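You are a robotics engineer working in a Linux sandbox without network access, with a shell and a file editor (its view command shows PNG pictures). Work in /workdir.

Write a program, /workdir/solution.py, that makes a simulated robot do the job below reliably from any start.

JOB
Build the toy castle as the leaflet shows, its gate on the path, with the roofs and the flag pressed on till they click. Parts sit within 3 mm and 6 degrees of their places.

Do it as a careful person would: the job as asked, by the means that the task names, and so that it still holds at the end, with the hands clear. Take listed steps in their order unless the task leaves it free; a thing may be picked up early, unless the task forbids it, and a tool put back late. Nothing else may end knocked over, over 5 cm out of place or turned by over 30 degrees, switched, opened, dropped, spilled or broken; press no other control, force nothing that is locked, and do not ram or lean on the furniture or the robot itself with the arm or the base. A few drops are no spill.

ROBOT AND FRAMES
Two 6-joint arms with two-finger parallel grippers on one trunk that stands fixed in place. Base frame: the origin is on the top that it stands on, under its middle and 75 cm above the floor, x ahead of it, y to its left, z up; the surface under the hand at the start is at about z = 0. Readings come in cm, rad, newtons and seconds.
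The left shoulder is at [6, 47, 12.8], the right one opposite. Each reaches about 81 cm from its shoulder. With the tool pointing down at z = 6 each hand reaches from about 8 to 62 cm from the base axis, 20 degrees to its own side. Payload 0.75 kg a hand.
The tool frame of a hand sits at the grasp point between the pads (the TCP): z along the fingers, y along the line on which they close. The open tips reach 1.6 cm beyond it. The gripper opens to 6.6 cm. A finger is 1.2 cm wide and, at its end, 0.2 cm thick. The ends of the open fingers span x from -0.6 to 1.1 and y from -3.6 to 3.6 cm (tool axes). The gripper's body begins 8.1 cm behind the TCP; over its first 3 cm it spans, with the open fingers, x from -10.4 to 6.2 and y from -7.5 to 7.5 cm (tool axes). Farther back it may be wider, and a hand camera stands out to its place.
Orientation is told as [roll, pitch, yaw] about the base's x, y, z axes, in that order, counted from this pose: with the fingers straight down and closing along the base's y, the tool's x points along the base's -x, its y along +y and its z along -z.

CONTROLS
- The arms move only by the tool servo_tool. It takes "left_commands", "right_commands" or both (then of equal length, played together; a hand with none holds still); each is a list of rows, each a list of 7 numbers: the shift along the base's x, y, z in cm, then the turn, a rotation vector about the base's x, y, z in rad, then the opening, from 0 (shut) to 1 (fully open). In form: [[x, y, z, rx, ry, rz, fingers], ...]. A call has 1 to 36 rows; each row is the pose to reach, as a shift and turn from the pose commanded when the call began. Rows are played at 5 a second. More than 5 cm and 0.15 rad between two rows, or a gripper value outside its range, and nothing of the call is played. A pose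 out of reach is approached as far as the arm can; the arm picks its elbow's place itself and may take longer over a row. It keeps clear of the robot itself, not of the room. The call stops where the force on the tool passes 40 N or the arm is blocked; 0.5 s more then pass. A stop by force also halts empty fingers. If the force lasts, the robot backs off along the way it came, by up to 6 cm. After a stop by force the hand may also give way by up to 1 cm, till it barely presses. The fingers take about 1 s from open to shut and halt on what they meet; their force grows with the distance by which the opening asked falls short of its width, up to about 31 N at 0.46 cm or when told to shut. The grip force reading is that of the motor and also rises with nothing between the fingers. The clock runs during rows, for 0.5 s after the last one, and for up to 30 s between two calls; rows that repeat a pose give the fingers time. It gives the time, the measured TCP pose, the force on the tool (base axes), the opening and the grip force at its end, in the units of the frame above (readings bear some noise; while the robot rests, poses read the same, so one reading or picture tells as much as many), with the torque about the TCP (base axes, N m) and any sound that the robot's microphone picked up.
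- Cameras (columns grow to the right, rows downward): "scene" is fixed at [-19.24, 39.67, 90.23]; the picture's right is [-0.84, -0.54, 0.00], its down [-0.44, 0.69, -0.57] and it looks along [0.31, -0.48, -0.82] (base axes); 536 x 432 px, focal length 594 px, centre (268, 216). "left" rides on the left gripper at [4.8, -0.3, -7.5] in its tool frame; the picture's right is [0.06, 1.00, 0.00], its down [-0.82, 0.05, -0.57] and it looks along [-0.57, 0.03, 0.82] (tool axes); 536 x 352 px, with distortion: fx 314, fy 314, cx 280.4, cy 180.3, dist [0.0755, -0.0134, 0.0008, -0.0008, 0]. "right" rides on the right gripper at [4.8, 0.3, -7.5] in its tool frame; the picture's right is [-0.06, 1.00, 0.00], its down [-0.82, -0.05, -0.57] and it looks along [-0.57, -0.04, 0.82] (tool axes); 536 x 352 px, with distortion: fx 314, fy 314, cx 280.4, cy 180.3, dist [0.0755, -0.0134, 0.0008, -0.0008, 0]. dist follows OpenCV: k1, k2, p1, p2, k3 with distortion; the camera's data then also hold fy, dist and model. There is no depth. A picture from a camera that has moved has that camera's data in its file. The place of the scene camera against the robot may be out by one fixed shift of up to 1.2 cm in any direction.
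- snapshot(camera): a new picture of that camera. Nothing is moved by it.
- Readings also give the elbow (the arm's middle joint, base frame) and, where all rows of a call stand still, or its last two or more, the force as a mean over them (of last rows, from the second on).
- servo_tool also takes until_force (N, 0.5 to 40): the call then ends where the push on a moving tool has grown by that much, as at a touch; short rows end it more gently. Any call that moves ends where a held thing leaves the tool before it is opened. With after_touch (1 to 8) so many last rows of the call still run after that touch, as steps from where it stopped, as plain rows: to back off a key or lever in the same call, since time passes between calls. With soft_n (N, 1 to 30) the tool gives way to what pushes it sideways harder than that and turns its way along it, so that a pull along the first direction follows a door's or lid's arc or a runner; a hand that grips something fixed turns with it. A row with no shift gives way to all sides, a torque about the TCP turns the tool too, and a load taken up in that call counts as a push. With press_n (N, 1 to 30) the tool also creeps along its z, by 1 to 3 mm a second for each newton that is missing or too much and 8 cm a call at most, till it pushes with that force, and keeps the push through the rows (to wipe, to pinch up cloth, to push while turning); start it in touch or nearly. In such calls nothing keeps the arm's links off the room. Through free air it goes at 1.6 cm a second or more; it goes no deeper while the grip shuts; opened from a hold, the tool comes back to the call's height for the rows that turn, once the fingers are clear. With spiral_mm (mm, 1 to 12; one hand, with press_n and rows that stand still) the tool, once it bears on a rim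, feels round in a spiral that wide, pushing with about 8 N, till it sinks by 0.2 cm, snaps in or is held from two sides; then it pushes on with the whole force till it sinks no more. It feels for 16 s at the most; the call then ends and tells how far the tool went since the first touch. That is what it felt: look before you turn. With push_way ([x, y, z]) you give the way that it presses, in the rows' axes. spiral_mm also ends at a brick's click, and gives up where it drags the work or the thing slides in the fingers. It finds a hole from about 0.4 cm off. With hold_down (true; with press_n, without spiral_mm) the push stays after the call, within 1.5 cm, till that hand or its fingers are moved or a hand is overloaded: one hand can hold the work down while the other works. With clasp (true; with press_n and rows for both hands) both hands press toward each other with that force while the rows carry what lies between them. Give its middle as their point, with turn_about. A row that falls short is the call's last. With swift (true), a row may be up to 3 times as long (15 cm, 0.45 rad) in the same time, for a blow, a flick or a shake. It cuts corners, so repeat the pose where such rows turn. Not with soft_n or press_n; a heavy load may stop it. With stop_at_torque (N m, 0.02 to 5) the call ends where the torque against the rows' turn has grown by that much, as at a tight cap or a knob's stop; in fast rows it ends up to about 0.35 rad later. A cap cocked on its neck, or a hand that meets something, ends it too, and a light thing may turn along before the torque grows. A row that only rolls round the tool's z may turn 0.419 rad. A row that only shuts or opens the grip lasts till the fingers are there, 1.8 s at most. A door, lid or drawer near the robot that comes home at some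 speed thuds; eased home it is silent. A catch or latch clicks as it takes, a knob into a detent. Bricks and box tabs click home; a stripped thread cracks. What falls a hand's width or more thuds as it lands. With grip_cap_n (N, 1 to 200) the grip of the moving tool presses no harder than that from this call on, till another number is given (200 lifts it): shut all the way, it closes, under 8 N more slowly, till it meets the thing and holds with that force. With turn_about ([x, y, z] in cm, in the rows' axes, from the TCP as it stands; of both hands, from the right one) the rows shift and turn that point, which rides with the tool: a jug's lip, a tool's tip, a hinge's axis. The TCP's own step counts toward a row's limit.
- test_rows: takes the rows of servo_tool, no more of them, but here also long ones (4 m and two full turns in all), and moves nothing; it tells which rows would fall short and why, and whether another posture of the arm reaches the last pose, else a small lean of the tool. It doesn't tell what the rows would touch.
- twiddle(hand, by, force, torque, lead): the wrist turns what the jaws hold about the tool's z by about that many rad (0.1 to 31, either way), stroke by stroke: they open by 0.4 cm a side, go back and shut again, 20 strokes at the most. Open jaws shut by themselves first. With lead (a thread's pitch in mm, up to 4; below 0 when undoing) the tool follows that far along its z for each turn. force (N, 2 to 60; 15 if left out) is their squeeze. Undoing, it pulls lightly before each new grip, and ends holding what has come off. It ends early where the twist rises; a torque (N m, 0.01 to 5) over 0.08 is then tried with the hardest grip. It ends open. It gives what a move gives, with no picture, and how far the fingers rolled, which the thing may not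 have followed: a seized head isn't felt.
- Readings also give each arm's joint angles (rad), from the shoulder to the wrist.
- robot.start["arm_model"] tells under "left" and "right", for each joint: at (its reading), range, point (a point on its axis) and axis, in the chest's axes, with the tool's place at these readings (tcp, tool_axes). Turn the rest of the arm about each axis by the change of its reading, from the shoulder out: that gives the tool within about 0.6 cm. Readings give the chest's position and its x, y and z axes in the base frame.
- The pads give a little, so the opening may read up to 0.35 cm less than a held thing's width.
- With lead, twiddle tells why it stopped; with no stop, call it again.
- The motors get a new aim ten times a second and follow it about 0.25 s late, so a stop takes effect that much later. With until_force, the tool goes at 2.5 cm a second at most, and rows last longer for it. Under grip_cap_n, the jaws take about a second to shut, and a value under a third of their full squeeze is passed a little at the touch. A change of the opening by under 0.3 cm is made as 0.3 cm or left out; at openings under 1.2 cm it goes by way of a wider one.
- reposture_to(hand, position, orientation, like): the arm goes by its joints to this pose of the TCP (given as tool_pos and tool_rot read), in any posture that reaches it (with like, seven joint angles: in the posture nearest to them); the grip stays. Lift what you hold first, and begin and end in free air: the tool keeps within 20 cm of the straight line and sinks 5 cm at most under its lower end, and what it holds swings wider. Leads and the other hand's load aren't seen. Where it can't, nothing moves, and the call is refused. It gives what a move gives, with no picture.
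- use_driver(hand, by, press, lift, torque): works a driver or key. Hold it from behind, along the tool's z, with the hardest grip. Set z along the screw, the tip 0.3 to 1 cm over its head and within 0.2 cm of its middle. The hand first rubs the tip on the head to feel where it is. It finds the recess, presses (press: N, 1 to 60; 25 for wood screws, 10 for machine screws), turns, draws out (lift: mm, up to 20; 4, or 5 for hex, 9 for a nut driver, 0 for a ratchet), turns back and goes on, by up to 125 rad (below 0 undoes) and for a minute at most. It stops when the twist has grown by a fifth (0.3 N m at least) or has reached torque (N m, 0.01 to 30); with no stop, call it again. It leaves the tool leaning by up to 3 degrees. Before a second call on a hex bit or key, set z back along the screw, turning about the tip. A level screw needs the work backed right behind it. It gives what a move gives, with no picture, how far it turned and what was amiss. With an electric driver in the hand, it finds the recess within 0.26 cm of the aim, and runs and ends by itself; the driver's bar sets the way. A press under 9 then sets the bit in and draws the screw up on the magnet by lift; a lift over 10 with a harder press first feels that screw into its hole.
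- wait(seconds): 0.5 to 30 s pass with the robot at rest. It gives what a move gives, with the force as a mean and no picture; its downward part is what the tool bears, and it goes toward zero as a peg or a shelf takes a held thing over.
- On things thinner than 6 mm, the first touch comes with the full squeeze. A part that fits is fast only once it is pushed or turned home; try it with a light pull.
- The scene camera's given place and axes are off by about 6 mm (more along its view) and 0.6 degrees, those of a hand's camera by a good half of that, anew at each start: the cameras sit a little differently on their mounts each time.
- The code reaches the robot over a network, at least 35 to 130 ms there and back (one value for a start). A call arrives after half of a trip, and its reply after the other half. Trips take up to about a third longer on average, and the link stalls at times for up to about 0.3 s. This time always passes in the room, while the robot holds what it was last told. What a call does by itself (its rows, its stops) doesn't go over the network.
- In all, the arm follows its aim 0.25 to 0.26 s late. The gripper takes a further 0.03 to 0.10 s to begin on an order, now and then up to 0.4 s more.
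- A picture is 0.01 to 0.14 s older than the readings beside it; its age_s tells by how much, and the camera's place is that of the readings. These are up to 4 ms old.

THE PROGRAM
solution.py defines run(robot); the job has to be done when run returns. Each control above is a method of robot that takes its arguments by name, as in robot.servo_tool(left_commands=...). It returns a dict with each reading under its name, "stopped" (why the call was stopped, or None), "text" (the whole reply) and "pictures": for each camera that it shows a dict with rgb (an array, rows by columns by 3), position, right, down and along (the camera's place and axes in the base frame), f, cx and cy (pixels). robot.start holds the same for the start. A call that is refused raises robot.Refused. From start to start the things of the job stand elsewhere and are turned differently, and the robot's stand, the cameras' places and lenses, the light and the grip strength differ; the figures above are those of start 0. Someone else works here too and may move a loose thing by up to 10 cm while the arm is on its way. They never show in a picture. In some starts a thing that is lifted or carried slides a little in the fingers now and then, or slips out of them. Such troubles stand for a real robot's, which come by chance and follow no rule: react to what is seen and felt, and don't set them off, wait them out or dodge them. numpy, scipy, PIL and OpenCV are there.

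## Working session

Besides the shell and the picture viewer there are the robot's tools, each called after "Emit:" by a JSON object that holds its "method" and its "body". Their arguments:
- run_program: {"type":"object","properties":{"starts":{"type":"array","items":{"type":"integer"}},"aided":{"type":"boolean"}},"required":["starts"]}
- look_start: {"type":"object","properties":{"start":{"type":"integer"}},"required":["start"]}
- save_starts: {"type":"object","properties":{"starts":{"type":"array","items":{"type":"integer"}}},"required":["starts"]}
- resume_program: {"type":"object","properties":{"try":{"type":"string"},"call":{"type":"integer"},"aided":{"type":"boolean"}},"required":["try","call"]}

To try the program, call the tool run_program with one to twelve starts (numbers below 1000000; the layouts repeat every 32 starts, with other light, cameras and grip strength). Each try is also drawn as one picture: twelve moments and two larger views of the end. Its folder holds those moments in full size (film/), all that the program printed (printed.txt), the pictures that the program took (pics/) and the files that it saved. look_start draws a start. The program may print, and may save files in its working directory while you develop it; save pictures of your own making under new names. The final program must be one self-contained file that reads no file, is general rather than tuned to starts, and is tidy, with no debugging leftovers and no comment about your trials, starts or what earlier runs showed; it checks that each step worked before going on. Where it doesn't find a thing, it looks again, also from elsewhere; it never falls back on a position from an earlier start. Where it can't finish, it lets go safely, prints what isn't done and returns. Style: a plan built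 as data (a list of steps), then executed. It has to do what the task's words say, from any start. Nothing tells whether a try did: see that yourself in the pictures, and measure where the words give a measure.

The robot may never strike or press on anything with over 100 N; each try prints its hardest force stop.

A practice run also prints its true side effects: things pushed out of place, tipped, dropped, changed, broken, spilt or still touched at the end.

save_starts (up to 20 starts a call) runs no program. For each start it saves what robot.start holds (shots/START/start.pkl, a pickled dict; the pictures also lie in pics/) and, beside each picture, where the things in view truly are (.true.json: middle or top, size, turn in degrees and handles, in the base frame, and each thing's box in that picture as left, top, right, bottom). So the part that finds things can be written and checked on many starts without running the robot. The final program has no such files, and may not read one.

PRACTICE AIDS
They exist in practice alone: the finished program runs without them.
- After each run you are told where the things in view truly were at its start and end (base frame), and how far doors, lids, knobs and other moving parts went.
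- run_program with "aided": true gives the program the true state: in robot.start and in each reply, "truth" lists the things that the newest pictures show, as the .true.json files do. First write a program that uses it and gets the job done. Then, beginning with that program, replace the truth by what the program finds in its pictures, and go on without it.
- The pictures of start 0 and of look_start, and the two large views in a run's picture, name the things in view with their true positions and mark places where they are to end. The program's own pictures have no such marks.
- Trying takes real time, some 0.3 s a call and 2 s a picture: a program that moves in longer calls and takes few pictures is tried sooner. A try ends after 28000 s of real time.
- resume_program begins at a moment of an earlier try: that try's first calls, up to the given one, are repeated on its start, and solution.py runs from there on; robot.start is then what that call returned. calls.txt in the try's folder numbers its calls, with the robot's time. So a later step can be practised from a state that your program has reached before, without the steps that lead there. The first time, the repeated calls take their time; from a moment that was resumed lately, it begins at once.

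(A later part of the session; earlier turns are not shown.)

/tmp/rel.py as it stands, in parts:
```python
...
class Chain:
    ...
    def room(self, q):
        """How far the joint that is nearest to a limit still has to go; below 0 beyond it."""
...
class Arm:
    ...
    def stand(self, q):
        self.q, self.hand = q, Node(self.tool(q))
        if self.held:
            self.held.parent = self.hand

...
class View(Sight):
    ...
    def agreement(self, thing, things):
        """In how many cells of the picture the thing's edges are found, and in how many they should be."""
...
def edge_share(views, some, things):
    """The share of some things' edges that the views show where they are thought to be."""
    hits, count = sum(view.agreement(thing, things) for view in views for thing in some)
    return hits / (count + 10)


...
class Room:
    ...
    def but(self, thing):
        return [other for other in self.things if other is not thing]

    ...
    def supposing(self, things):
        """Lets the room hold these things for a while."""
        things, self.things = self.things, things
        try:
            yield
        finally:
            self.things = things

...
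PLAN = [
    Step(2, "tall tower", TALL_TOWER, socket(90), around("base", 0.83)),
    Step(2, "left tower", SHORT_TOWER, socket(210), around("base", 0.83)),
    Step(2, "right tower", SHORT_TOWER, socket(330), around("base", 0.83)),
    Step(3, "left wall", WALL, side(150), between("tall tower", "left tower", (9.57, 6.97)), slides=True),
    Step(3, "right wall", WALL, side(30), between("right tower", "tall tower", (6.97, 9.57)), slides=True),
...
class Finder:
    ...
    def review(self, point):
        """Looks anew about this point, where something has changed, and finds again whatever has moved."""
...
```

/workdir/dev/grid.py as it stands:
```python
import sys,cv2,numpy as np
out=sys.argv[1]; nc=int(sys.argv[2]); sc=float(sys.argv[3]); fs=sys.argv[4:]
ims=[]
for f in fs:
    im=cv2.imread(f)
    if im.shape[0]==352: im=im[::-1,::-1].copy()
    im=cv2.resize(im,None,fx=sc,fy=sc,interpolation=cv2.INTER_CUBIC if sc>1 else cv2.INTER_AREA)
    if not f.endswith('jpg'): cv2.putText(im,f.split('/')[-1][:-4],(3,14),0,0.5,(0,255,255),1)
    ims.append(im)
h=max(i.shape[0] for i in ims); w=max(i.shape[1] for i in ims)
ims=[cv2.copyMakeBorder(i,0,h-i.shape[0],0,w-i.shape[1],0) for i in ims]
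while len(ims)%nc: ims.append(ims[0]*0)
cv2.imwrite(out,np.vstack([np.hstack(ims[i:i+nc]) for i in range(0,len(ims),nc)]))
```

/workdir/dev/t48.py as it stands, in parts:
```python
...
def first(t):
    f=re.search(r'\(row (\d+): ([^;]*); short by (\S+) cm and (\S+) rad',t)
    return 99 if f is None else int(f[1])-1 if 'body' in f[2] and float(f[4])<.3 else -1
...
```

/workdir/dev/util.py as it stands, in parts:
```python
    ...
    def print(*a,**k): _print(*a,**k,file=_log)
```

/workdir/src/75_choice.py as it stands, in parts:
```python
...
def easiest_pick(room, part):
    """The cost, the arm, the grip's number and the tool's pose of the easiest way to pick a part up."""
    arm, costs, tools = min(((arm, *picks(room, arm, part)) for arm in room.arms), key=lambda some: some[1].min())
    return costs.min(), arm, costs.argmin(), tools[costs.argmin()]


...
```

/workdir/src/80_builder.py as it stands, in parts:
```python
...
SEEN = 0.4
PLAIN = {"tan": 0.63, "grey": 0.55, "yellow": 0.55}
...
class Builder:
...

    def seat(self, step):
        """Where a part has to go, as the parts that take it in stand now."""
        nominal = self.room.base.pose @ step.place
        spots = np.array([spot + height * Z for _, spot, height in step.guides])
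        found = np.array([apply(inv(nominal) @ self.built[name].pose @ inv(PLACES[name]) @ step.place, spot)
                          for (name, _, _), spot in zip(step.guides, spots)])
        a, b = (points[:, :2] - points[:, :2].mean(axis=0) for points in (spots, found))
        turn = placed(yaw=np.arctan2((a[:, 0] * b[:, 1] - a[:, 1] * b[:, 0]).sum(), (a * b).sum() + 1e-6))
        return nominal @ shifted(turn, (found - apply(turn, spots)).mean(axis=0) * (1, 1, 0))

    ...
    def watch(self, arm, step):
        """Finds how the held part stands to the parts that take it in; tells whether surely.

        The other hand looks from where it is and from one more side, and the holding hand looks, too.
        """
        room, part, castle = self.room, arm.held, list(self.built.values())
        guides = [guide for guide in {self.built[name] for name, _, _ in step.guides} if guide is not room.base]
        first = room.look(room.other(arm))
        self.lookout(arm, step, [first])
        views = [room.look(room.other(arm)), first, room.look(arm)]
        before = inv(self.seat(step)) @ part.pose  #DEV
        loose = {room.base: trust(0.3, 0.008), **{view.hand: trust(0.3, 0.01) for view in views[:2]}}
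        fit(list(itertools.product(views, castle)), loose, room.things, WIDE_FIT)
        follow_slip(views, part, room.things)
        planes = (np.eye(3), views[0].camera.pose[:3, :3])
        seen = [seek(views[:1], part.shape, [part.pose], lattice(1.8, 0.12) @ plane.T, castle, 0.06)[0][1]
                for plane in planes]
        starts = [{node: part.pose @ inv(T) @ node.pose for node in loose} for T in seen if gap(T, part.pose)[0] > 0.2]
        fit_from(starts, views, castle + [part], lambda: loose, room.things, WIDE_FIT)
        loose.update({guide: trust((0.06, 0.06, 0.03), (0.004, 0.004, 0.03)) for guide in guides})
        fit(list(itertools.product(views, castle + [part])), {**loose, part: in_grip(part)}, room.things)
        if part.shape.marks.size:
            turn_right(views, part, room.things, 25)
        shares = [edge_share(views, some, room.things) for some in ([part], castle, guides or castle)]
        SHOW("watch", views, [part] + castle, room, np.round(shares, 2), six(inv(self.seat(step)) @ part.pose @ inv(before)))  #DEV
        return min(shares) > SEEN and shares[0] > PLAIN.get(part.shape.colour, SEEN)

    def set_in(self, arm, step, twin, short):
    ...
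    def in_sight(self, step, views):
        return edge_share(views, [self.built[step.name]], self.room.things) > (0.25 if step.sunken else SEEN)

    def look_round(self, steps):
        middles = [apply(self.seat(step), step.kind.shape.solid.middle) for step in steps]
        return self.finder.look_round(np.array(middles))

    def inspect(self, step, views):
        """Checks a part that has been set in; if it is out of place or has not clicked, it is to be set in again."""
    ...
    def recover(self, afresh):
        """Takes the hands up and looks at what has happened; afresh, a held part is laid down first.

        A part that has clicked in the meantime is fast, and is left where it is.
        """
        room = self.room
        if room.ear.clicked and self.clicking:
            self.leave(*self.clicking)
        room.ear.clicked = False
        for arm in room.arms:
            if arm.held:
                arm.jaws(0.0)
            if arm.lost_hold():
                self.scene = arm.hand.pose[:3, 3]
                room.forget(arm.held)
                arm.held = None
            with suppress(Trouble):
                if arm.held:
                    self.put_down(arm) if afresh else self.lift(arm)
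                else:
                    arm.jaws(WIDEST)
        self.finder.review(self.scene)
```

View /tmp/g.png

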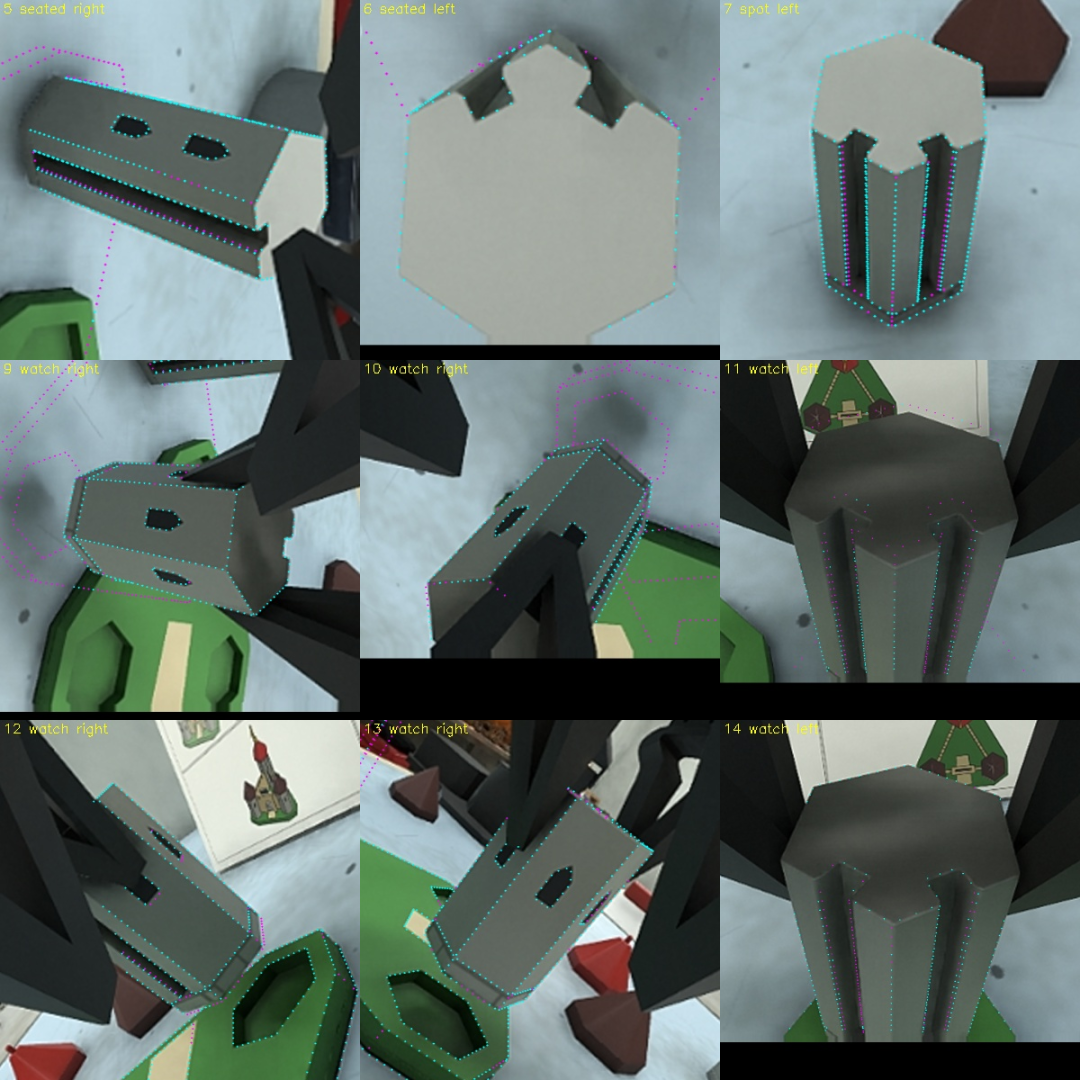

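```bash
cd /workdir && R=runs/059_start309; python3 dev/grid.py /tmp/g.png 3 0.9 $R/im002.jpg $R/im003.jpg $R/im004.jpg; cat src/50_view.py; cat dev/ld.py
```

```text
# ---------------------------------------------------------------- pictures

def camera_pose(picture):
    return squared(frame(picture["position"], picture["right"], picture["down"], picture["along"]))


def trust(shift, turn, T=np.eye(4)):
    """The weight of a pose that is known to these spreads, told in a frame in which it stands at T."""
    weights = 1 / np.r_[np.broadcast_to(shift, 3), np.broadcast_to(turn, 3)] ** 2
    return adjoint(T).T @ np.diag(weights) @ adjoint(T)


class Thing(Node):
    def __init__(self, kind, local, parent=None):
        super().__init__(local, parent)
        self.kind, self.shape = kind, kind.shape

    def distance(self, point):
        """How far a point of the room is from the thing's bulk."""
        return self.shape.bulk.distance(apply(inv(self.pose), [point]))[0]


class Lens:
    """A camera's picture geometry, once the picture is freed of distortion."""

    def __init__(self, picture):
        self.f, self.centre = picture["f"], np.array([picture["cx"], picture["cy"]]) - 0.5
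        self.size = np.array(picture["rgb"].shape[1::-1])
        given, plain = (np.array([[self.f, 0, self.centre[0]], [0, fy, self.centre[1]], [0, 0, 1]])
                        for fy in (picture.get("fy", self.f), self.f))
        self.maps = cv2.initUndistortRectifyMap(given, np.array(picture.get("dist", np.zeros(5))), None, plain,
                                                tuple(self.size), cv2.CV_32FC1)
        self.filled = cv2.remap(np.ones(self.size[::-1], np.uint8), *self.maps, cv2.INTER_NEAREST)

    def project(self, points):
        """Pixels of points that are told in the camera's frame."""
        return points[..., :2] / np.maximum(points[..., 2:], 0.3) * self.f + self.centre

    def indices(self, pixels):
        return tuple(np.clip(pixels[..., k] + 0.5, 0, self.size[k] - 1).astype(np.intp) for k in (0, 1))

    def pick(self, image, pixels):
        u, v = self.indices(pixels)
        return image[v, u]

    def silhouette(self, solids):
        """A mask of these solids, whose poses are told in the camera's frame."""
        mask = np.zeros(self.size[::-1], np.uint8)
        for corners in (apply(T, piece) for solid, T in solids for piece in solid.pieces):
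            if corners[:, 2].max() > 0.6:
                corners = clipped(corners, -Z, -0.5) if corners[:, 2].min() < 0.5 else corners
                cv2.fillConvexPoly(mask, cv2.convexHull(np.round(self.project(corners)).astype(np.int32)), 1)
        return mask

    def past_fingers(self, eye, width):
        """A mask of the pixels that the hand's own fingers leave free."""
        fingers = self.silhouette([(solid, inv(eye) @ T) for solid, T in gripper(width)[:2]])
        return cv2.erode(self.filled & ~fingers, np.ones((9, 9), np.uint8), borderValue=0)


class Sight:
    """What a hand's camera has in view from one pose of the hand."""

    def __init__(self, arm, hand, valid, screens):
        self.arm, self.hand, self.valid, self.screens = arm, hand, valid, screens
        self.lens, self.camera = arm.lens, Node(arm.eye, hand)

    def shows(self, pixels):
        return self.lens.pick(self.valid, pixels) > 0

    def pixels(self, points):
        return self.lens.project(apply(inv(self.camera.pose), points))

    def rays(self, pixels):
        flat = (np.asarray(pixels, float) - self.lens.centre) / self.lens.f
        return unit(np.concatenate([flat, np.ones_like(flat[..., :1])], axis=-1)) @ self.camera.pose[:3, :3].T

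    def unhidden(self, points, screens):
        """Tells for points in the room whether the camera sees them past these solids."""
        camera = self.camera.pose
        seen = apply(inv(camera), points)
        free = (seen[:, 2] > 1) & self.shows(self.lens.project(seen))
        for solid, T in self.screens + screens:
            back = inv(T)
            free[free] = ~solid.hides(apply(back, camera[:3, 3]), apply(back, points[free]), 0.0)
        return free

    def coverage(self, points, screens, reach):
        """For points on the table, how well a part standing there would be seen, from 0 to 1."""
        steps = (2.5 * X, 2.5 * Y, 6 * Z, -1.8 * (X + Y))
        plain = np.mean([self.unhidden(points + step, screens) for step in steps], axis=0)
        return plain ** 3 * np.minimum(reach / np.linalg.norm(points - self.camera.pose[:3, 3], axis=1), 1) ** 4

    def visible(self, shape, T, screens=(), pitch=4.0):
        """Which edge points of a shape at this pose are to be seen, about so many pixels apart."""
        eye = apply(inv(T), self.camera.pose[:3, 3])
        toward = unit(eye - shape.points)
        one, other = (toward * shape.one).sum(1), (toward * shape.other).sum(1)
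        keep = (np.maximum(one, other) > 0) & (~shape.rounded | (one * other < 0))
        keep &= np.abs((toward * shape.ways).sum(1)) < 0.98
        apart = shape.spacing * self.lens.f / np.linalg.norm(eye - shape.solid.middle)
        keep &= np.arange(len(keep)) % max(1, int(pitch / apart + 0.5)) == 0
        keep[keep] = self.unhidden(apply(T, shape.points[keep]), list(screens))
        keep[keep] = ~shape.solid.hides(eye, shape.points[keep])
        return np.flatnonzero(keep)

    def edges(self, shape, T, which):
        """The points in the camera's frame, their pixels, the edges' outward normals in the picture,
        and which of them are outline."""
        T = inv(self.camera.pose) @ T
        points = apply(T, shape.points[which])
        ways, one, other = (vectors[which] @ T[:3, :3].T for vectors in (shape.ways, shape.one, shape.other))
        out = cross(points, ways)
        out *= np.where((out * (one + other)).sum(1, keepdims=True) < 0, -1, 1)
        outline = (points * one).sum(1) * (points * other).sum(1) < 0
        return points, self.lens.project(points), unit(out[:, :2]), outline

    def slopes(self, thing, points, normals, nodes):
        """How far a thing's edges move across themselves in the picture when these nodes move."""
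        depth = points[:, 2:]
        slope = np.hstack([normals, -(normals * points[:, :2]).sum(1, keepdims=True) / depth]) * self.lens.f / depth
        rows = np.zeros((len(points), len(nodes), 6))
        for sign, end in ((1, thing), (-1, self.camera)):
            for node in end.lineage():
                if node in nodes:
                    T = inv(node.pose) @ self.camera.pose
                    push = sign * slope @ T[:3, :3].T
                    rows[:, nodes.index(node)] += np.hstack([push, cross(apply(T, points), push)])
        return rows.reshape(len(points), -1)


class View(Sight):
    """A picture of a hand's camera."""

    def __init__(self, picture, arm, screens):
        super().__init__(arm, arm.hand, arm.lens.past_fingers(arm.eye, arm.width), screens)
        self.q, self.tints = arm.q, {}
        self.rgb = cv2.remap(picture["rgb"], *self.lens.maps, cv2.INTER_CUBIC, borderMode=cv2.BORDER_REPLICATE)

    def renew(self):
        """Takes up the arm's latest calibration."""
        self.hand.local, self.camera.local = self.arm.tool(self.q), self.arm.eye

    @cached_property
    def smooth(self):
        return cv2.GaussianBlur(self.rgb.astype(np.float32), (0, 0), 0.6)

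    @cached_property
    def grain(self):
        return max(1.5, float(np.median(np.linalg.norm(self.smooth[::4, 2::4] - self.smooth[::4, :-2:4], axis=2))))

    @cached_property
    def bits(self):
        return colour_bits(self.rgb, self.arm.white)

    def tinted(self, *colours):
        """A mask of the pixels that may have one of these colours."""
        return (self.bits & sum(1 << k for k, tint in enumerate(TINTS) if tint[0] in colours) > 0).astype(np.uint8)

    def away_from(self, colour):
        """For each pixel, how many pixels off the nearest one of this colour is."""
        if colour not in self.tints:
            away = cv2.distanceTransform(1 - self.tinted(colour), cv2.DIST_L2, 3)
            self.tints[colour] = np.minimum(away, 255).astype(np.uint8)
        return self.tints[colour]

    def nearest_edge(self, pixels, normals, outline, colour, blur):
        """How far along each normal the likeliest edge of a thing of this colour lies, and its weight."""
        reach = int(2.5 * blur + 3)
        steps = np.arange(-reach, reach + 1.0)
        across = pixels[:, None] + steps[:, None] * normals[:, None]
        profile = 0
        for aside in (-1.5, 0, 1.5):
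            at = (across + aside * (normals[:, None, ::-1] * (1, -1))).astype(np.float32)
            profile = profile + cv2.remap(self.smooth, at, None, cv2.INTER_LINEAR, borderMode=cv2.BORDER_REPLICATE) / 3
        slope = np.linalg.norm(profile[:, 2:] - profile[:, :-2], axis=2)
        before, peak, after = slope[:, :-2], slope[:, 1:-1], slope[:, 2:]
        off = steps[2:-2] + np.clip(0.5 * (before - after) / np.minimum(before - 2 * peak + after, -1e-6), -0.5, 0.5)
        peak = peak * (peak >= before) * (peak > after) * (peak > 1.7 * self.grain) * self.shows(across[:, 2:-2])
        away = self.lens.pick(self.away_from(colour), across)
        inner, outer = away[:, :-4], away[:, 4:]
        nearest = np.where(outline[:, None], inner, np.minimum(inner, outer))
        own = np.array([1.0, 0.6, 0.15, 0.03])[np.minimum(nearest, 3)]
        merit = np.minimum(peak, 40) ** 0.5 * own * (1 - 0.5 * (outer == 0) * outline[:, None])
        best = (merit * np.exp(-0.3 * (off / blur) ** 2)).argmax(axis=1)[:, None]
        off, peak, own = (np.take_along_axis(values, best, 1)[:, 0] for values in (off, peak, own))
        return off, np.minimum(peak / 24, 1) * own

    def agreement(self, thing, things):
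        """In how many cells of the picture the thing's edges are found, and in how many they should be."""
        which = self.visible(thing.shape, thing.pose, solids_of(things, thing), 1.0)
        if len(which) == 0:
            return np.zeros(2)
        _, pixels, normals, outline = self.edges(thing.shape, thing.pose, which)
        off, strength = self.nearest_edge(pixels, normals, outline, thing.shape.colour, 0.8)
        cells, crowd = np.unique(np.round(pixels / 3) @ (1, 1000), return_inverse=True, return_counts=True)[1:]
        return np.array([(np.minimum(4 * strength, 1) * (np.abs(off) < 1.3) / crowd[cells]).sum(), len(crowd)])

    def darkness(self, thing, things):
        """For each of a thing's marks that is in plain view, how much darker it is than the face beside it."""
        marks = thing.pose @ thing.shape.marks
        facing = (unit(self.camera.pose[:3, 3] - marks[:, :3, 3]) * marks[:, :3, 0]).sum(1) > 0.35
        points = marks[facing, None, :3, 3] + np.array([[-0.8], [0.8], [-0.2], [0], [0.2]]) * marks[facing, None, :3, 1]
        points = points[self.unhidden(points.reshape(-1, 3), solids_of(things, thing)).reshape(-1, 5).all(axis=1)]
        light = self.lens.pick(self.smooth, self.pixels(points)).sum(axis=-1) + 1
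        return 1 - light[:, 2:].min(axis=1) / light[:, :2].mean(axis=1)

    def covered(self, solids):
        """A mask of the pixels in which these solids of the room lie."""
        back = inv(self.camera.pose)
        return self.lens.silhouette([(solid, back @ T) for solid, T in solids])

    def open_toward(self, point, things):
        """A mask of the pixels in which none of these things can hide what is about this point."""
        eye = self.camera.pose[:3, 3]
        nearer = [thing for thing in things if thing.shape.hides and np.linalg.norm(
            apply(thing.pose, thing.shape.solid.middle) - eye) < np.linalg.norm(point - eye) + 1]
        return self.valid & ~self.covered(self.screens + [(thing.shape.bulk, thing.pose) for thing in nearer])

    def scan(self, shape, T, shifts, free, slack):
        """For a shape shifted from this pose by each of these shifts: how many points of its body have its
        colour and how many are in free pixels; then the same for points just outside that lack it."""
        there, moves = inv(self.camera.pose) @ T, (shifts @ self.camera.pose[:3, :3])[:, None]
        pixel = np.linalg.norm(apply(there, shape.solid.middle)) / self.lens.f
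        halo = shape.halo(inv(there)[:3, 3], 1.2 * slack + 2 * pixel)
        body, halo = (self.lens.indices(self.lens.project(apply(there, points) + moves))[::-1]
                      for points in (shape.body, halo))
        away = self.away_from(shape.colour)
        near = np.clip(1 - away[body] / (1 + 2 * slack / pixel), 0, 1)
        return [np.array([good * free[at], free[at]]).sum(2) for good, at in ((near, body), (away[halo] > 0, halo))]


def lattice(reach, step):
    """Level shifts within a circle."""
    line = np.arange(-int(reach / step), int(reach / step) + 1) * step
    shifts = np.array([(x, y, 0) for x in line for y in line])
    return shifts[np.linalg.norm(shifts, axis=1) <= reach]


def solids_of(things, but=None):
    return [(thing.shape.solid, thing.pose) for thing in things if thing is not but]


def turned_about(T, point, turn):
    """The pose turned by this rotation vector about a point of the room."""
    return shifted(pose(turn=turn) @ shifted(T, -point), point)


def seek(views, shape, poses, shifts, things, slack, each=1):
    """Each of these poses with so many distinct shifts at which the shape covers its colour best, and how well.

    The best comes first.
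    """
    point = apply(poses[0], shape.solid.middle)
    masks, found = [view.open_toward(point, things) for view in views], []
    for T in poses:
        counts = np.sum([view.scan(shape, T, shifts, free, slack) for view, free in zip(views, masks)], axis=0)
        scores = np.prod([good / (seen + 0.05 * seen.max() + 2) for good, seen in counts], axis=0)
        for _ in range(each):
            best = scores.argmax()
            found.append((scores[best], shifted(T, shifts[best])))
            scores[np.linalg.norm(shifts - shifts[best], axis=1) < 0.55] = 0
    return sorted(found, key=lambda entry: -entry[0])


def motion(thing, point, nodes):
    """How a point of the room that rides on the thing moves when these nodes move."""
    rows = np.zeros((3, len(nodes), 6))
    for node in thing.lineage():
        if node in nodes:
            rows[:, nodes.index(node)] = adjoint(shifted(node.pose, -point))[:3]
    return rows.reshape(3, -1)


def fit(pairs, loose, things=(), blurs=(3, 2, 1.4, 1, 0.7)):
    """Moves the loose nodes, each held by its weight, until each pair's thing lies on the edges of its view.

    Gives the weight with which the nodes are then known.
    """
    nodes = list(loose)
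    began = [inv(node.local) for node in nodes]
    prior = block_diag(*loose.values())
    for stage, blur in enumerate(blurs):
        if stage % 2 == 0:
            seen = [view.visible(thing.shape, thing.pose, solids_of(things, thing)) for view, thing in pairs]
        for _ in range(2):
            weight = prior.copy()
            pull = -prior @ np.concatenate([twist(T @ node.local) for T, node in zip(began, nodes)])
            for (view, thing), which in zip(pairs, seen):
                if len(which) < 4:
                    continue
                points, pixels, normals, outline = view.edges(thing.shape, thing.pose, which)
                off, strength = view.nearest_edge(pixels, normals, outline, thing.shape.colour, blur)
                rows = view.slopes(thing, points, normals, nodes)
                share = strength / (1 + (off / blur) ** 2) ** 2 / (2 * blur ** 2)
                weight += rows.T @ (rows * share[:, None])
                pull += rows.T @ (share * off)
            for node, step in zip(nodes, np.linalg.solve(weight, pull).reshape(-1, 6)):
                node.local = node.local @ untwist(step)
    return weight


def edge_share(views, some, things):
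    """The share of some things' edges that the views show where they are thought to be."""
    hits, count = sum(view.agreement(thing, things) for view in views for thing in some)
    return hits / (count + 10)


def fit_from(starts, views, some, weigh, things, blurs):
    """Fits some things as they stand and from other starts, and keeps the outcome that the views bear out best.

    Each start gives poses for some of the loose nodes; weigh gives the loose nodes with their weights.
    """
    pairs, began, outcomes = list(itertools.product(views, some)), {node: node.local for node in weigh()}, []
    for start in [{}, *starts]:
        for node, local in began.items():
            node.local = local
        for node, T in start.items():
            node.put(T, node.parent)
        fit(pairs, weigh(), things, blurs)
        score = sum(view.agreement(thing, things) for view, thing in pairs) @ (1.0, -0.6)
        outcomes.append((score + 8 * (not start), [node.local for node in began]))
    for node, local in zip(began, max(outcomes, key=lambda outcome: outcome[0])[1]):
        node.local = local
exec(open('/workdir/dev/lib.py').read()); exec(open('/workdir/dev/exbase.py').read())
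import re
def last(run,st,n=None):
    fs=sorted(glob.glob(f'/workdir/runs/{run}_start{st}/s[0-9]*.pkl'),key=lambda f:int(re.findall(r's(\d+)\.pkl',f)[0]))
    return load(None,fs[-1] if n is None else fs[n])
def pic_list(run,st): return sorted((os.path.basename(f)[:-4] for f in glob.glob(f'/workdir/runs/{run}_start{st}/pics/*.png') if 'scene' not in f),key=lambda s:int(s.split('_')[0]))
def view_of(run,st,name,room,width=6.6):
    p=f'/workdir/runs/{run}_start{st}/pics/{name}'; pic=json.load(open(p+'.json')); pic=pic.get('camera',pic) if isinstance(pic.get('camera'),dict) else pic
    pic['rgb']=cv2.imread(p+'.png')[:,:,::-1].copy(); arm=[a for a in room.arms if a.side in name][0]
    arm.stand(arm.chain.joints(camera_pose(pic)@inv(arm.mount))); arm.width=width
    return View(pic,arm,[])
```

View /tmp/g.png

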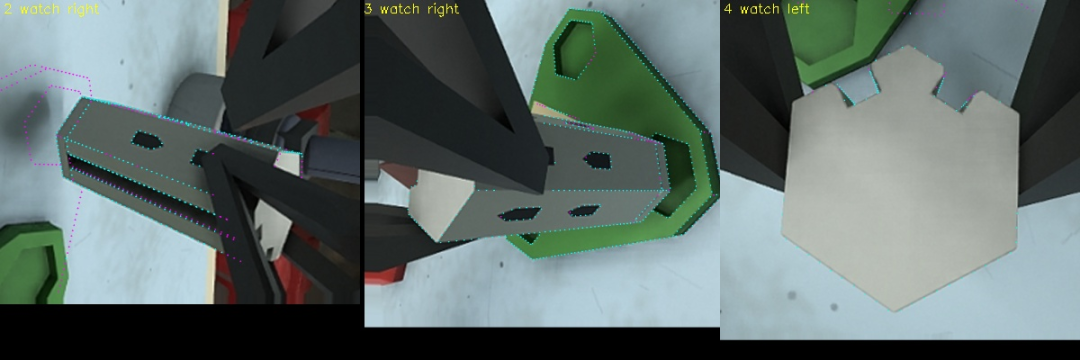

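View /workdir/runs/059_start309/film/04_245s.png

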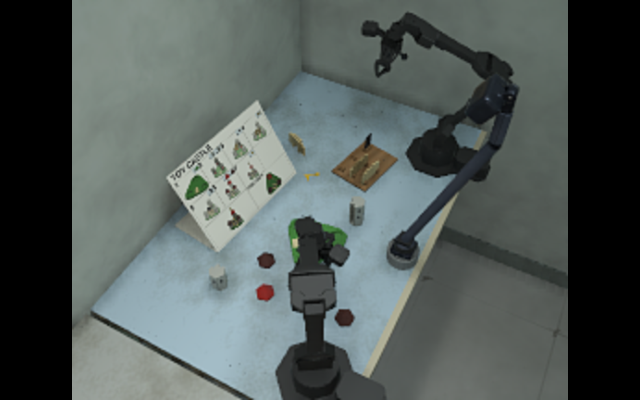

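```bash
cd /workdir && sed -n 280,296p src/80_builder.py; cat dev/mk.sh; cat dev/scan.sh; cat dev/ex60.py; cat dev/full.py; grep -n "def open_wide" -A8 src/40_arm.py
```

```text
        """Lifts the held part straight up, by 3 cm or until it is free of what is round it."""
        heights = np.arange(3, 13.0)
        poses = np.array([shifted(arm.held.pose, height * Z) for height in heights])
        free = clearance([(arm.held.shape.cloud, poses)], self.room.obstacles(arm, alone=True), 0.6) >= 0.6
        arm.slide(shifted(arm.hand.pose, heights[free.argmax()] * Z))
        self.check_hold(arm)

    def pass_on(self, giver, k, T):
        """Hands the part over to the other hand."""
        room, taker, part = self.room, self.room.other(giver), giver.held
        room.travel(giver, giver.joints(T @ inv(part.local)))
        self.check_hold(giver)
        self.grip(taker, part, k, part.kind.grips.tools[k])
        self.let_go(giver)
        self.check_hold(taker)
        return taker

#!/bin/bash
cd /workdir; cat src/*.py dev/util.py dev/exbase.py "$@" > solution.py; python3 -m py_compile solution.py
#!/bin/bash
# scan.sh RUN [regex]
for d in /workdir/runs/$1_start*; do echo "== ${d##*_}: $(grep -c blocked $d/log.txt) blocked, $(grep -c handover $d/log.txt) handovers, $(grep SAVED $d/log.txt | tail -1)"; grep -n "${2:-Setback\|blocked\|Looking\|CRASH\|Not done\|clearing\|put down\|nudge\|turned otherwise\|left the tool\|passed its limit}" $d/log.txt | sed 's/  */ /g' | cut -c1-130; done
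# fault injection: seated portcullis rejected and forgotten; first flag press does nothing; regrip pushes it home
_inspect=Builder.inspect; ONCE={'p'}
def inspect(self,step,views):
    if step.sunken and 'p' not in ONCE:
        ONCE.add('p'); self.room.forget(self.built.pop(step.name)); raise Trouble('INJECTED portcullis lost')
    return _inspect(self,step,views)
Builder.inspect=inspect
_adv=Arm.advance; _press=Arm.press; _jaws=Arm.jaws
def advance(self,T,point,stride,way=-Z,within=np.inf,firm=8.0):
    if self.held and self.held.kind is FLAG and firm==6 and 'f' not in ONCE: return True
    return _adv(self,T,point,stride,way,within,firm)
def press(self,point,most=30.0):
    if self.hand.pose[2,3]>14.5 and 'f' not in ONCE: ONCE.add('f'); print('INJECTED no press'); return False
    return _press(self,point,most)
Arm.advance=advance; Arm.press=press
_grip=Builder.grip
def grip(self,arm,part,k,tool):
    seated=part.parent is self.room.base; r=_grip(self,arm,part,k,tool)
    if seated and part.kind is FLAG:
        print('regrip; clicked',self.room.ear.clicked)
        if PUSH: _press(arm,PAD); print('INJECTED push',self.room.ear.clicked)
    return r
Builder.grip=grip
PUSH=True
_run=run
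def _resume(robot,path):
    b=load(robot,path); room=b.room
    for a in room.arms:
        a.__dict__.setdefault('doubt',0.01); a.ear=room.__dict__.setdefault('ear',Ear())
    PATCH(b)
    build(robot,b)
    for arm in room.arms:
        if arm.held: attempt(robot,b.put_down,arm)
    for arm in room.arms: attempt(robot,room.park,arm)
    print('built',list(b.built),'fast',b.fast); _print(len(b.built),'built; fast',b.fast)
def PATCH(b):
    b.flawed=[]; b.clicking=None; b.finder.__dict__.setdefault("merits",{t:.8 for t in b.room.things})
    for t in b.room.things:
        if t.parent is None and t.kind not in (BASE,BOARD,LEAFLET): unsink(t,b.room.but(t))
def run(robot):
    import traceback,json
    try:
        t=robot.start.get('time',0)
        if t>1:
            idx=json.load(open('/workdir/dev/resume.json')); k=min(idx,key=lambda k:abs(float(k)-t)); print('resume',t,idx[k]); _resume(robot,idx[k])
        else: _run(robot)
    except Exception: print(traceback.format_exc()); _print('CRASH',traceback.format_exc()[-600:])
203:    def open_wide(self):
204-        """Takes the fingers as far out of the camera's view as they go."""
205-        if self.opening < 1:
206-            self.jaws(WIDEST)
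207-
208-    def look(self, screens):
209-        """A new picture of the hand's camera."""
210-        picture = self.robot.snapshot(camera=self.side)["pictures"][self.side]
211-        q = self.chain.joints(camera_pose(picture) @ inv(self.mount))
```

```bash
cd /workdir && grep -h "stand base" runs/0[3-5]*/log.txt | awk '{gsub(/[\[\]]/," "); if (($4*$4+$5*$5)>1) print}' | head -30; grep -l "stand base" runs/0[3-5]*/log.txt | wc -l; for f in $(grep -l "stand base" runs/0[2-5]*/log.txt); do awk -v f=$f '/=====/{s=$0} /stand base/{l=$0; gsub(/[\[\]]/," "); if (($4*$4+$5*$5)>2) print f, substr(s,1,30), l}' $f; done
```

```text
  stand base 0.67   6.05 -8.36 -0.27 -1.07  0.46 -2.72 
39
runs/024_start70/log.txt ===== right tower pick left 6.   stand base 0.88 [ 1.47 -0.8   0.09 -0.25 -0.25 -0.38]
runs/059_start309/log.txt ===== left tower pick left 0.5   stand base 0.67 [ 6.05 -8.36 -0.27 -1.07  0.46 -2.72]
```

```bash
cd /workdir && grep -n "def make_room" -A18 src/80_builder.py; cat dev/exbase.py; cat dev/util.py | head -80; cat dev/rs.py
```

```text
264:    def make_room(self, part):
265-        """Takes one of the parts built in last out again, if that frees a part that is hemmed in on the base."""
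266-        room, options = self.room, []
267-        done = [step for step in PLAN if step.name in self.built]
268-        for step in done:
269-            if step.number == done[-1].number and not step.clicks:
270-                cost, *start = easiest_pick(room, self.built[step.name])
271-                with room.supposing(room.but(self.built[step.name])):
272-                    options.append((cost + easiest_pick(room, part)[0], step.name, *start))
273-        cost, name, arm, k, tool = min(options, key=lambda option: option[0], default=[np.inf] * 5)
274-        print("===== making room", cost, name)  #DEV
275-        if cost < np.inf:
276-            self.pick_up(arm, self.built.pop(name), k, tool)
277-            self.put_down(arm)
278-
279-    def lift(self, arm):
280-        """Lifts the held part straight up, by 3 cm or until it is free of what is round it."""
281-        heights = np.arange(3, 13.0)
282-        poses = np.array([shifted(arm.held.pose, height * Z) for height in heights])
NM={'castle base':BASE,'short tower':SHORT_TOWER,'tall tower':TALL_TOWER,'castle wall':WALL,'gate wall':GATE,'portcullis':PORTCULLIS,'tower roof':DARK_ROOF,'slotted board':BOARD,'toy flag':FLAG,'leaflet':LEAFLET}
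def from_truth(room,truth):
    for t in truth:
        if t['name'] not in NM: continue
        T=truth_pose(t); k=NM[t['name']]
        if k in(FLAG,GATE) and t['tilt']>60:
            T=placed(*t['centre'],t['yaw']*DEG)@pose(turn=(PI/2,0,0))@pose(-k.shape.solid.middle); T[2,3]=.64 if k is FLAG else .8
        room.things.append(Thing(k,T))
    room.base=[t for t in room.things if t.kind is BASE][0]
def truth_of(st):
    import glob,json; out=[]
    for f in glob.glob(f'/workdir/shots/{st}/pics/*.true.json'):
        for t in json.load(open(f))['things']:
            if not any(t['name']==u['name'] and t['centre']==u['centre'] for u in out): out.append(t)
    return out
def _mod():
    import types; m=types.ModuleType('<run_path>'); m.__dict__.update(globals()); sys.modules['<run_path>']=m
KEYS={'arm_model','head pan, tilt','stopped','text','time','chest position','chest axes','pictures','truth','stops so far'}|{s+k for s in('left','right') for k in('_tool_pos','_tool_rot','_wrist_force','_moment','_width','_grasp_force','_joint angles','_elbow')}
def extra(r): return {k:v for k,v in r.items() if k not in KEYS and k!='stops so far' and 'mean force' not in k and 'allow' not in k and v is not None} or ''
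def TRACE(a,T,point,behind):
    off=apply(a.hand.pose,point)-apply(T,point); print(f'      {off[0]*10:5.1f} {off[1]*10:5.1f} z{off[2]*10:6.1f} b{behind*10:4.1f} P{a.push():5.1f}/{a.free_push or 0:4.1f}',(rotvec(a.hand.pose[:3,:3]@T[:3,:3].T)*1000).round(0))
IMS=[]
def SHOW(tag,views,things,room,*more):
    print(f'   [{len(IMS)}] t{max(a.reply["time"] for a in room.arms):.0f}',tag,*more)
    for v in views:
        im=draw(v,things,3,things[:1],400,room.things,40 if tag=='watch' else 15); cv2.putText(im,f'{len(IMS)} {tag} {v.arm.side}',(3,14),0,.5,(0,255,255),1)
        cv2.imwrite(f'im{len(IMS):03d}.jpg',im); IMS.append(0)
def NOTE(F,point,f):
    t=f.thing; print(f'  note {point[:2].round(0)} {f.merit:.2f} lead {f.lead:.0f}',t and t.kind.name,t and six(t.pose),'views',len(F.views))
KN={k.name:k for k in list(NM.values())+[RED_ROOF]}
class P(pickle.Pickler):
    def persistent_id(self,o):
        if isinstance(o,Kind): return ('k',o.name)
        if isinstance(o,Shape): return ('s',[k.name for k in KN.values() if k.shape is o][0])
        if o is self.robot: return ('r',0)
class U(pickle.Unpickler):
    def persistent_load(self,p): return KN[p[1]] if p[0]=='k' else KN[p[1]].shape if p[0]=='s' else self.robot
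    def find_class(self,m,n): return globals()[n] if m in('<run_path>','__main__') else super().find_class(m,n)
def save(b,name,robot=None):
    _mod(); p=P(open(name,'wb')); p.robot=robot or b.room.robot; p.dump(b)
View.__getstate__=lambda s:{k:v for k,v in s.__dict__.items() if k in('arm','hand','valid','screens','lens','camera','q','rgb','truth','tag','time')}
View.__setstate__=lambda s,d:s.__dict__.update(d,tints={})
def load(robot,name):
    u=U(open(name,'rb')); u.robot=robot; return u.load()

NKEEP=[0]
def KEEP(b):
    room=b.room; print('SAVED',NKEEP[0],'t',max(a.reply['time'] for a in room.arms),'cpu',round(time.process_time()),'things',len(room.things))
    keep=b.finder.views; b.finder.views=[]; save(b,f's{NKEEP[0]}.pkl'); b.finder.views=keep; NKEEP[0]+=1
def PRESS(a,T,point):
    off=apply(a.hand.pose,point)-apply(T,point); R=a.chain.tool(a.q)[:3,:3]
    w=np.r_[R.T@a.reply[a.side+'_wrist_force'],100*R.T@np.array(a.reply[a.side+'_moment'])]
    print(f'    p {off[0]*10:5.1f} {off[1]*10:5.1f} z{off[2]*10:5.1f} P{a.push():5.1f} w{a.width}',np.round(a.reply[a.side+'_wrist_force']),(rotvec(a.hand.pose[:3,:3]@T[:3,:3].T)*1000).round(0))
import pickle,time,sys,os,copy
np.set_printoptions(precision=3,suppress=True,linewidth=200)
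def draw(view,things,S=3,crop=None,size=400,allthings=None,pad=8,gamma=1):
    im=cv2.resize(view.rgb,None,fx=S,fy=S,interpolation=cv2.INTER_CUBIC)[:,:,::-1].copy(); U=[]
    if gamma!=1: im=((im/255.)**gamma*255).astype(np.uint8)
    for th in things:
        w=view.visible(th.shape,th.pose,solids_of(allthings or things,th))
        if len(w)<1: continue
        p,uv,n,ol=view.edges(th.shape,th.pose,w); d,st=view.nearest_edge(uv,n,ol,th.shape.colour,.7)
        if crop is not None and th in crop: U.append(uv)
        for u,dd,o in zip(uv,d,st):
            cv2.circle(im,tuple(np.round(((u+.5)*S-.5)*8).astype(int)),9,(255,255,0) if o>.08 and abs(dd)<1 else (255,0,255),-1,cv2.LINE_AA,3)
    if U:
        U=np.vstack(U); c=(U.min(0)+U.max(0))/2*S; r=(np.ptp(U,axis=0).max()/2+pad)*S
        im=cv2.warpAffine(im,np.array([[size/2/r,0,size/2-c[0]*size/2/r],[0,size/2/r,size/2-c[1]*size/2/r]]),(size,size),flags=cv2.INTER_AREA)
    elif crop is not None: im=np.zeros((size,size,3),np.uint8)
    else: im=cv2.resize(im,None,fx=size/im.shape[1],fy=size/im.shape[1],interpolation=cv2.INTER_AREA)
    return im[::-1,::-1].copy()
def montage(ims,nc,out='/workdir/view/a.png'):
    ims=list(ims)
    while len(ims)%nc: ims.append(ims[0]*0)
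    cv2.imwrite(out,np.vstack([np.hstack(ims[i:i+nc]) for i in range(0,len(ims),nc)]))
def truth_pose(t):
    c=t['centre']; T=placed(c[0],c[1],t['foot_top_z'][0],t['yaw']*DEG)
    if t['name']=='castle base': T=T@placed(0,-1.85)
    return T
def six(T): return np.r_[T[:3,3],rotvec(T)/DEG].round(2)

if 'run_path' in __name__:
    _log=open('log.txt','w',buffering=1); _print=print
    def print(*a,**k): _print(*a,**k,file=_log)
import sys,re,json,os
f='/workdir/dev/resume.json'; idx=json.load(open(f)) if os.path.exists(f) else {}
for spec in sys.argv[1:]:
    run,st,n=spec.split('/'); d=f'/workdir/runs/{run}_start{st}'
    t=float(re.search(rf'SAVED {n} t (\S+)',open(d+'/log.txt').read())[1])
    calls=[l.split() for l in open(d+'/calls.txt')]
    c=min((l for l in calls if l[-1]!='snapshot'),key=lambda l:abs(float(l[1])-t))
    idx[str(t)]=f'{d}/s{n}.pkl'; print(f'{run}_start{st}',c,t)
json.dump(idx,open(f,'w'))
```

```bash
cd /workdir && cp -r src dev/src_059 && python3 - <<'EOF'
p='src/80_builder.py'; s=open(p).read()
def rep(a,b):
    global s
    assert s.count(a)==1,(s.count(a),a)
    s=s.replace(a,b)
rep('''    def seat(self, step):
''','''    def last_steps(self):
        """The steps done last, as far as their parts can be taken out again."""
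        done = [step for step in PLAN if step.name in self.built]
        return [step for step in done if step.number == done[-1].number and not step.clicks]

    def seat(self, step):
''')
rep('''        done = [step for step in PLAN if step.name in self.built]
        for step in done:
            if step.number == done[-1].number and not step.clicks:
                cost, *start = easiest_pick(room, self.built[step.name])
                with room.supposing(room.but(self.built[step.name])):
                    options.append((cost + easiest_pick(room, part)[0], step.name, *start))
''','''        for step in self.last_steps():
            cost, *start = easiest_pick(room, self.built[step.name])
            with room.supposing(room.but(self.built[step.name])):
                options.append((cost + easiest_pick(room, part)[0], step.name, *start))
''')
rep('''        shares = [edge_share(views, some, room.things) for some in ([part], castle, guides or castle)]
''','''        shares = [edge_share(views, some, room.things) for some in [[part], castle] + [[guide] for guide in guides]]
''')
rep('''        return min(shares) > SEEN and shares[0] > PLAIN.get(part.shape.colour, SEEN)
''','''        return self.unmoved(views, part) and min(shares) > SEEN and shares[0] > PLAIN.get(part.shape.colour, SEEN)

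    def unmoved(self, views, part):
        """Tells whether each view shows the castle, this part left aside, where it is thought to stand."""
        rest = [thing for thing in self.built.values() if thing is not part]
        counts = [sum(view.agreement(thing, self.room.things) for thing in rest) for view in views]
        print("   unmoved", *(f"{hits:.0f}/{count:.0f}" for hits, count in counts))  #DEV
        return all(hits + 12 > 0.25 * count for hits, count in counts)
''')
rep('''        return edge_share(views, [self.built[step.name]], self.room.things) > (0.25 if step.sunken else SEEN)
''','''        part, least = self.built[step.name], 0.25 if step.sunken else SEEN
        return edge_share(views, [part], self.room.things) > least and self.unmoved(views, part)
''')
rep('''        """Takes the hands up and looks at what has happened; afresh, a held part is laid down first.

        A part that has clicked in the meantime is fast, and is left where it is.
''','''        """Takes the hands up and looks at what has happened.

        A part that has clicked in the meantime is fast, and is left where it is.
        Afresh, a held part is laid down first, and the parts that were built in last are checked again.
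''')
rep('''        self.finder.review(self.scene)
''','''        self.finder.review(self.scene)
        if afresh and not any(arm.held for arm in room.arms):
            for step in self.last_steps():
                self.inspect(step, self.look_round([step]))
''')
open(p,'w').write(s)
EOF
dev/mk.sh dev/full.py && echo ok
```

```text
ok
```

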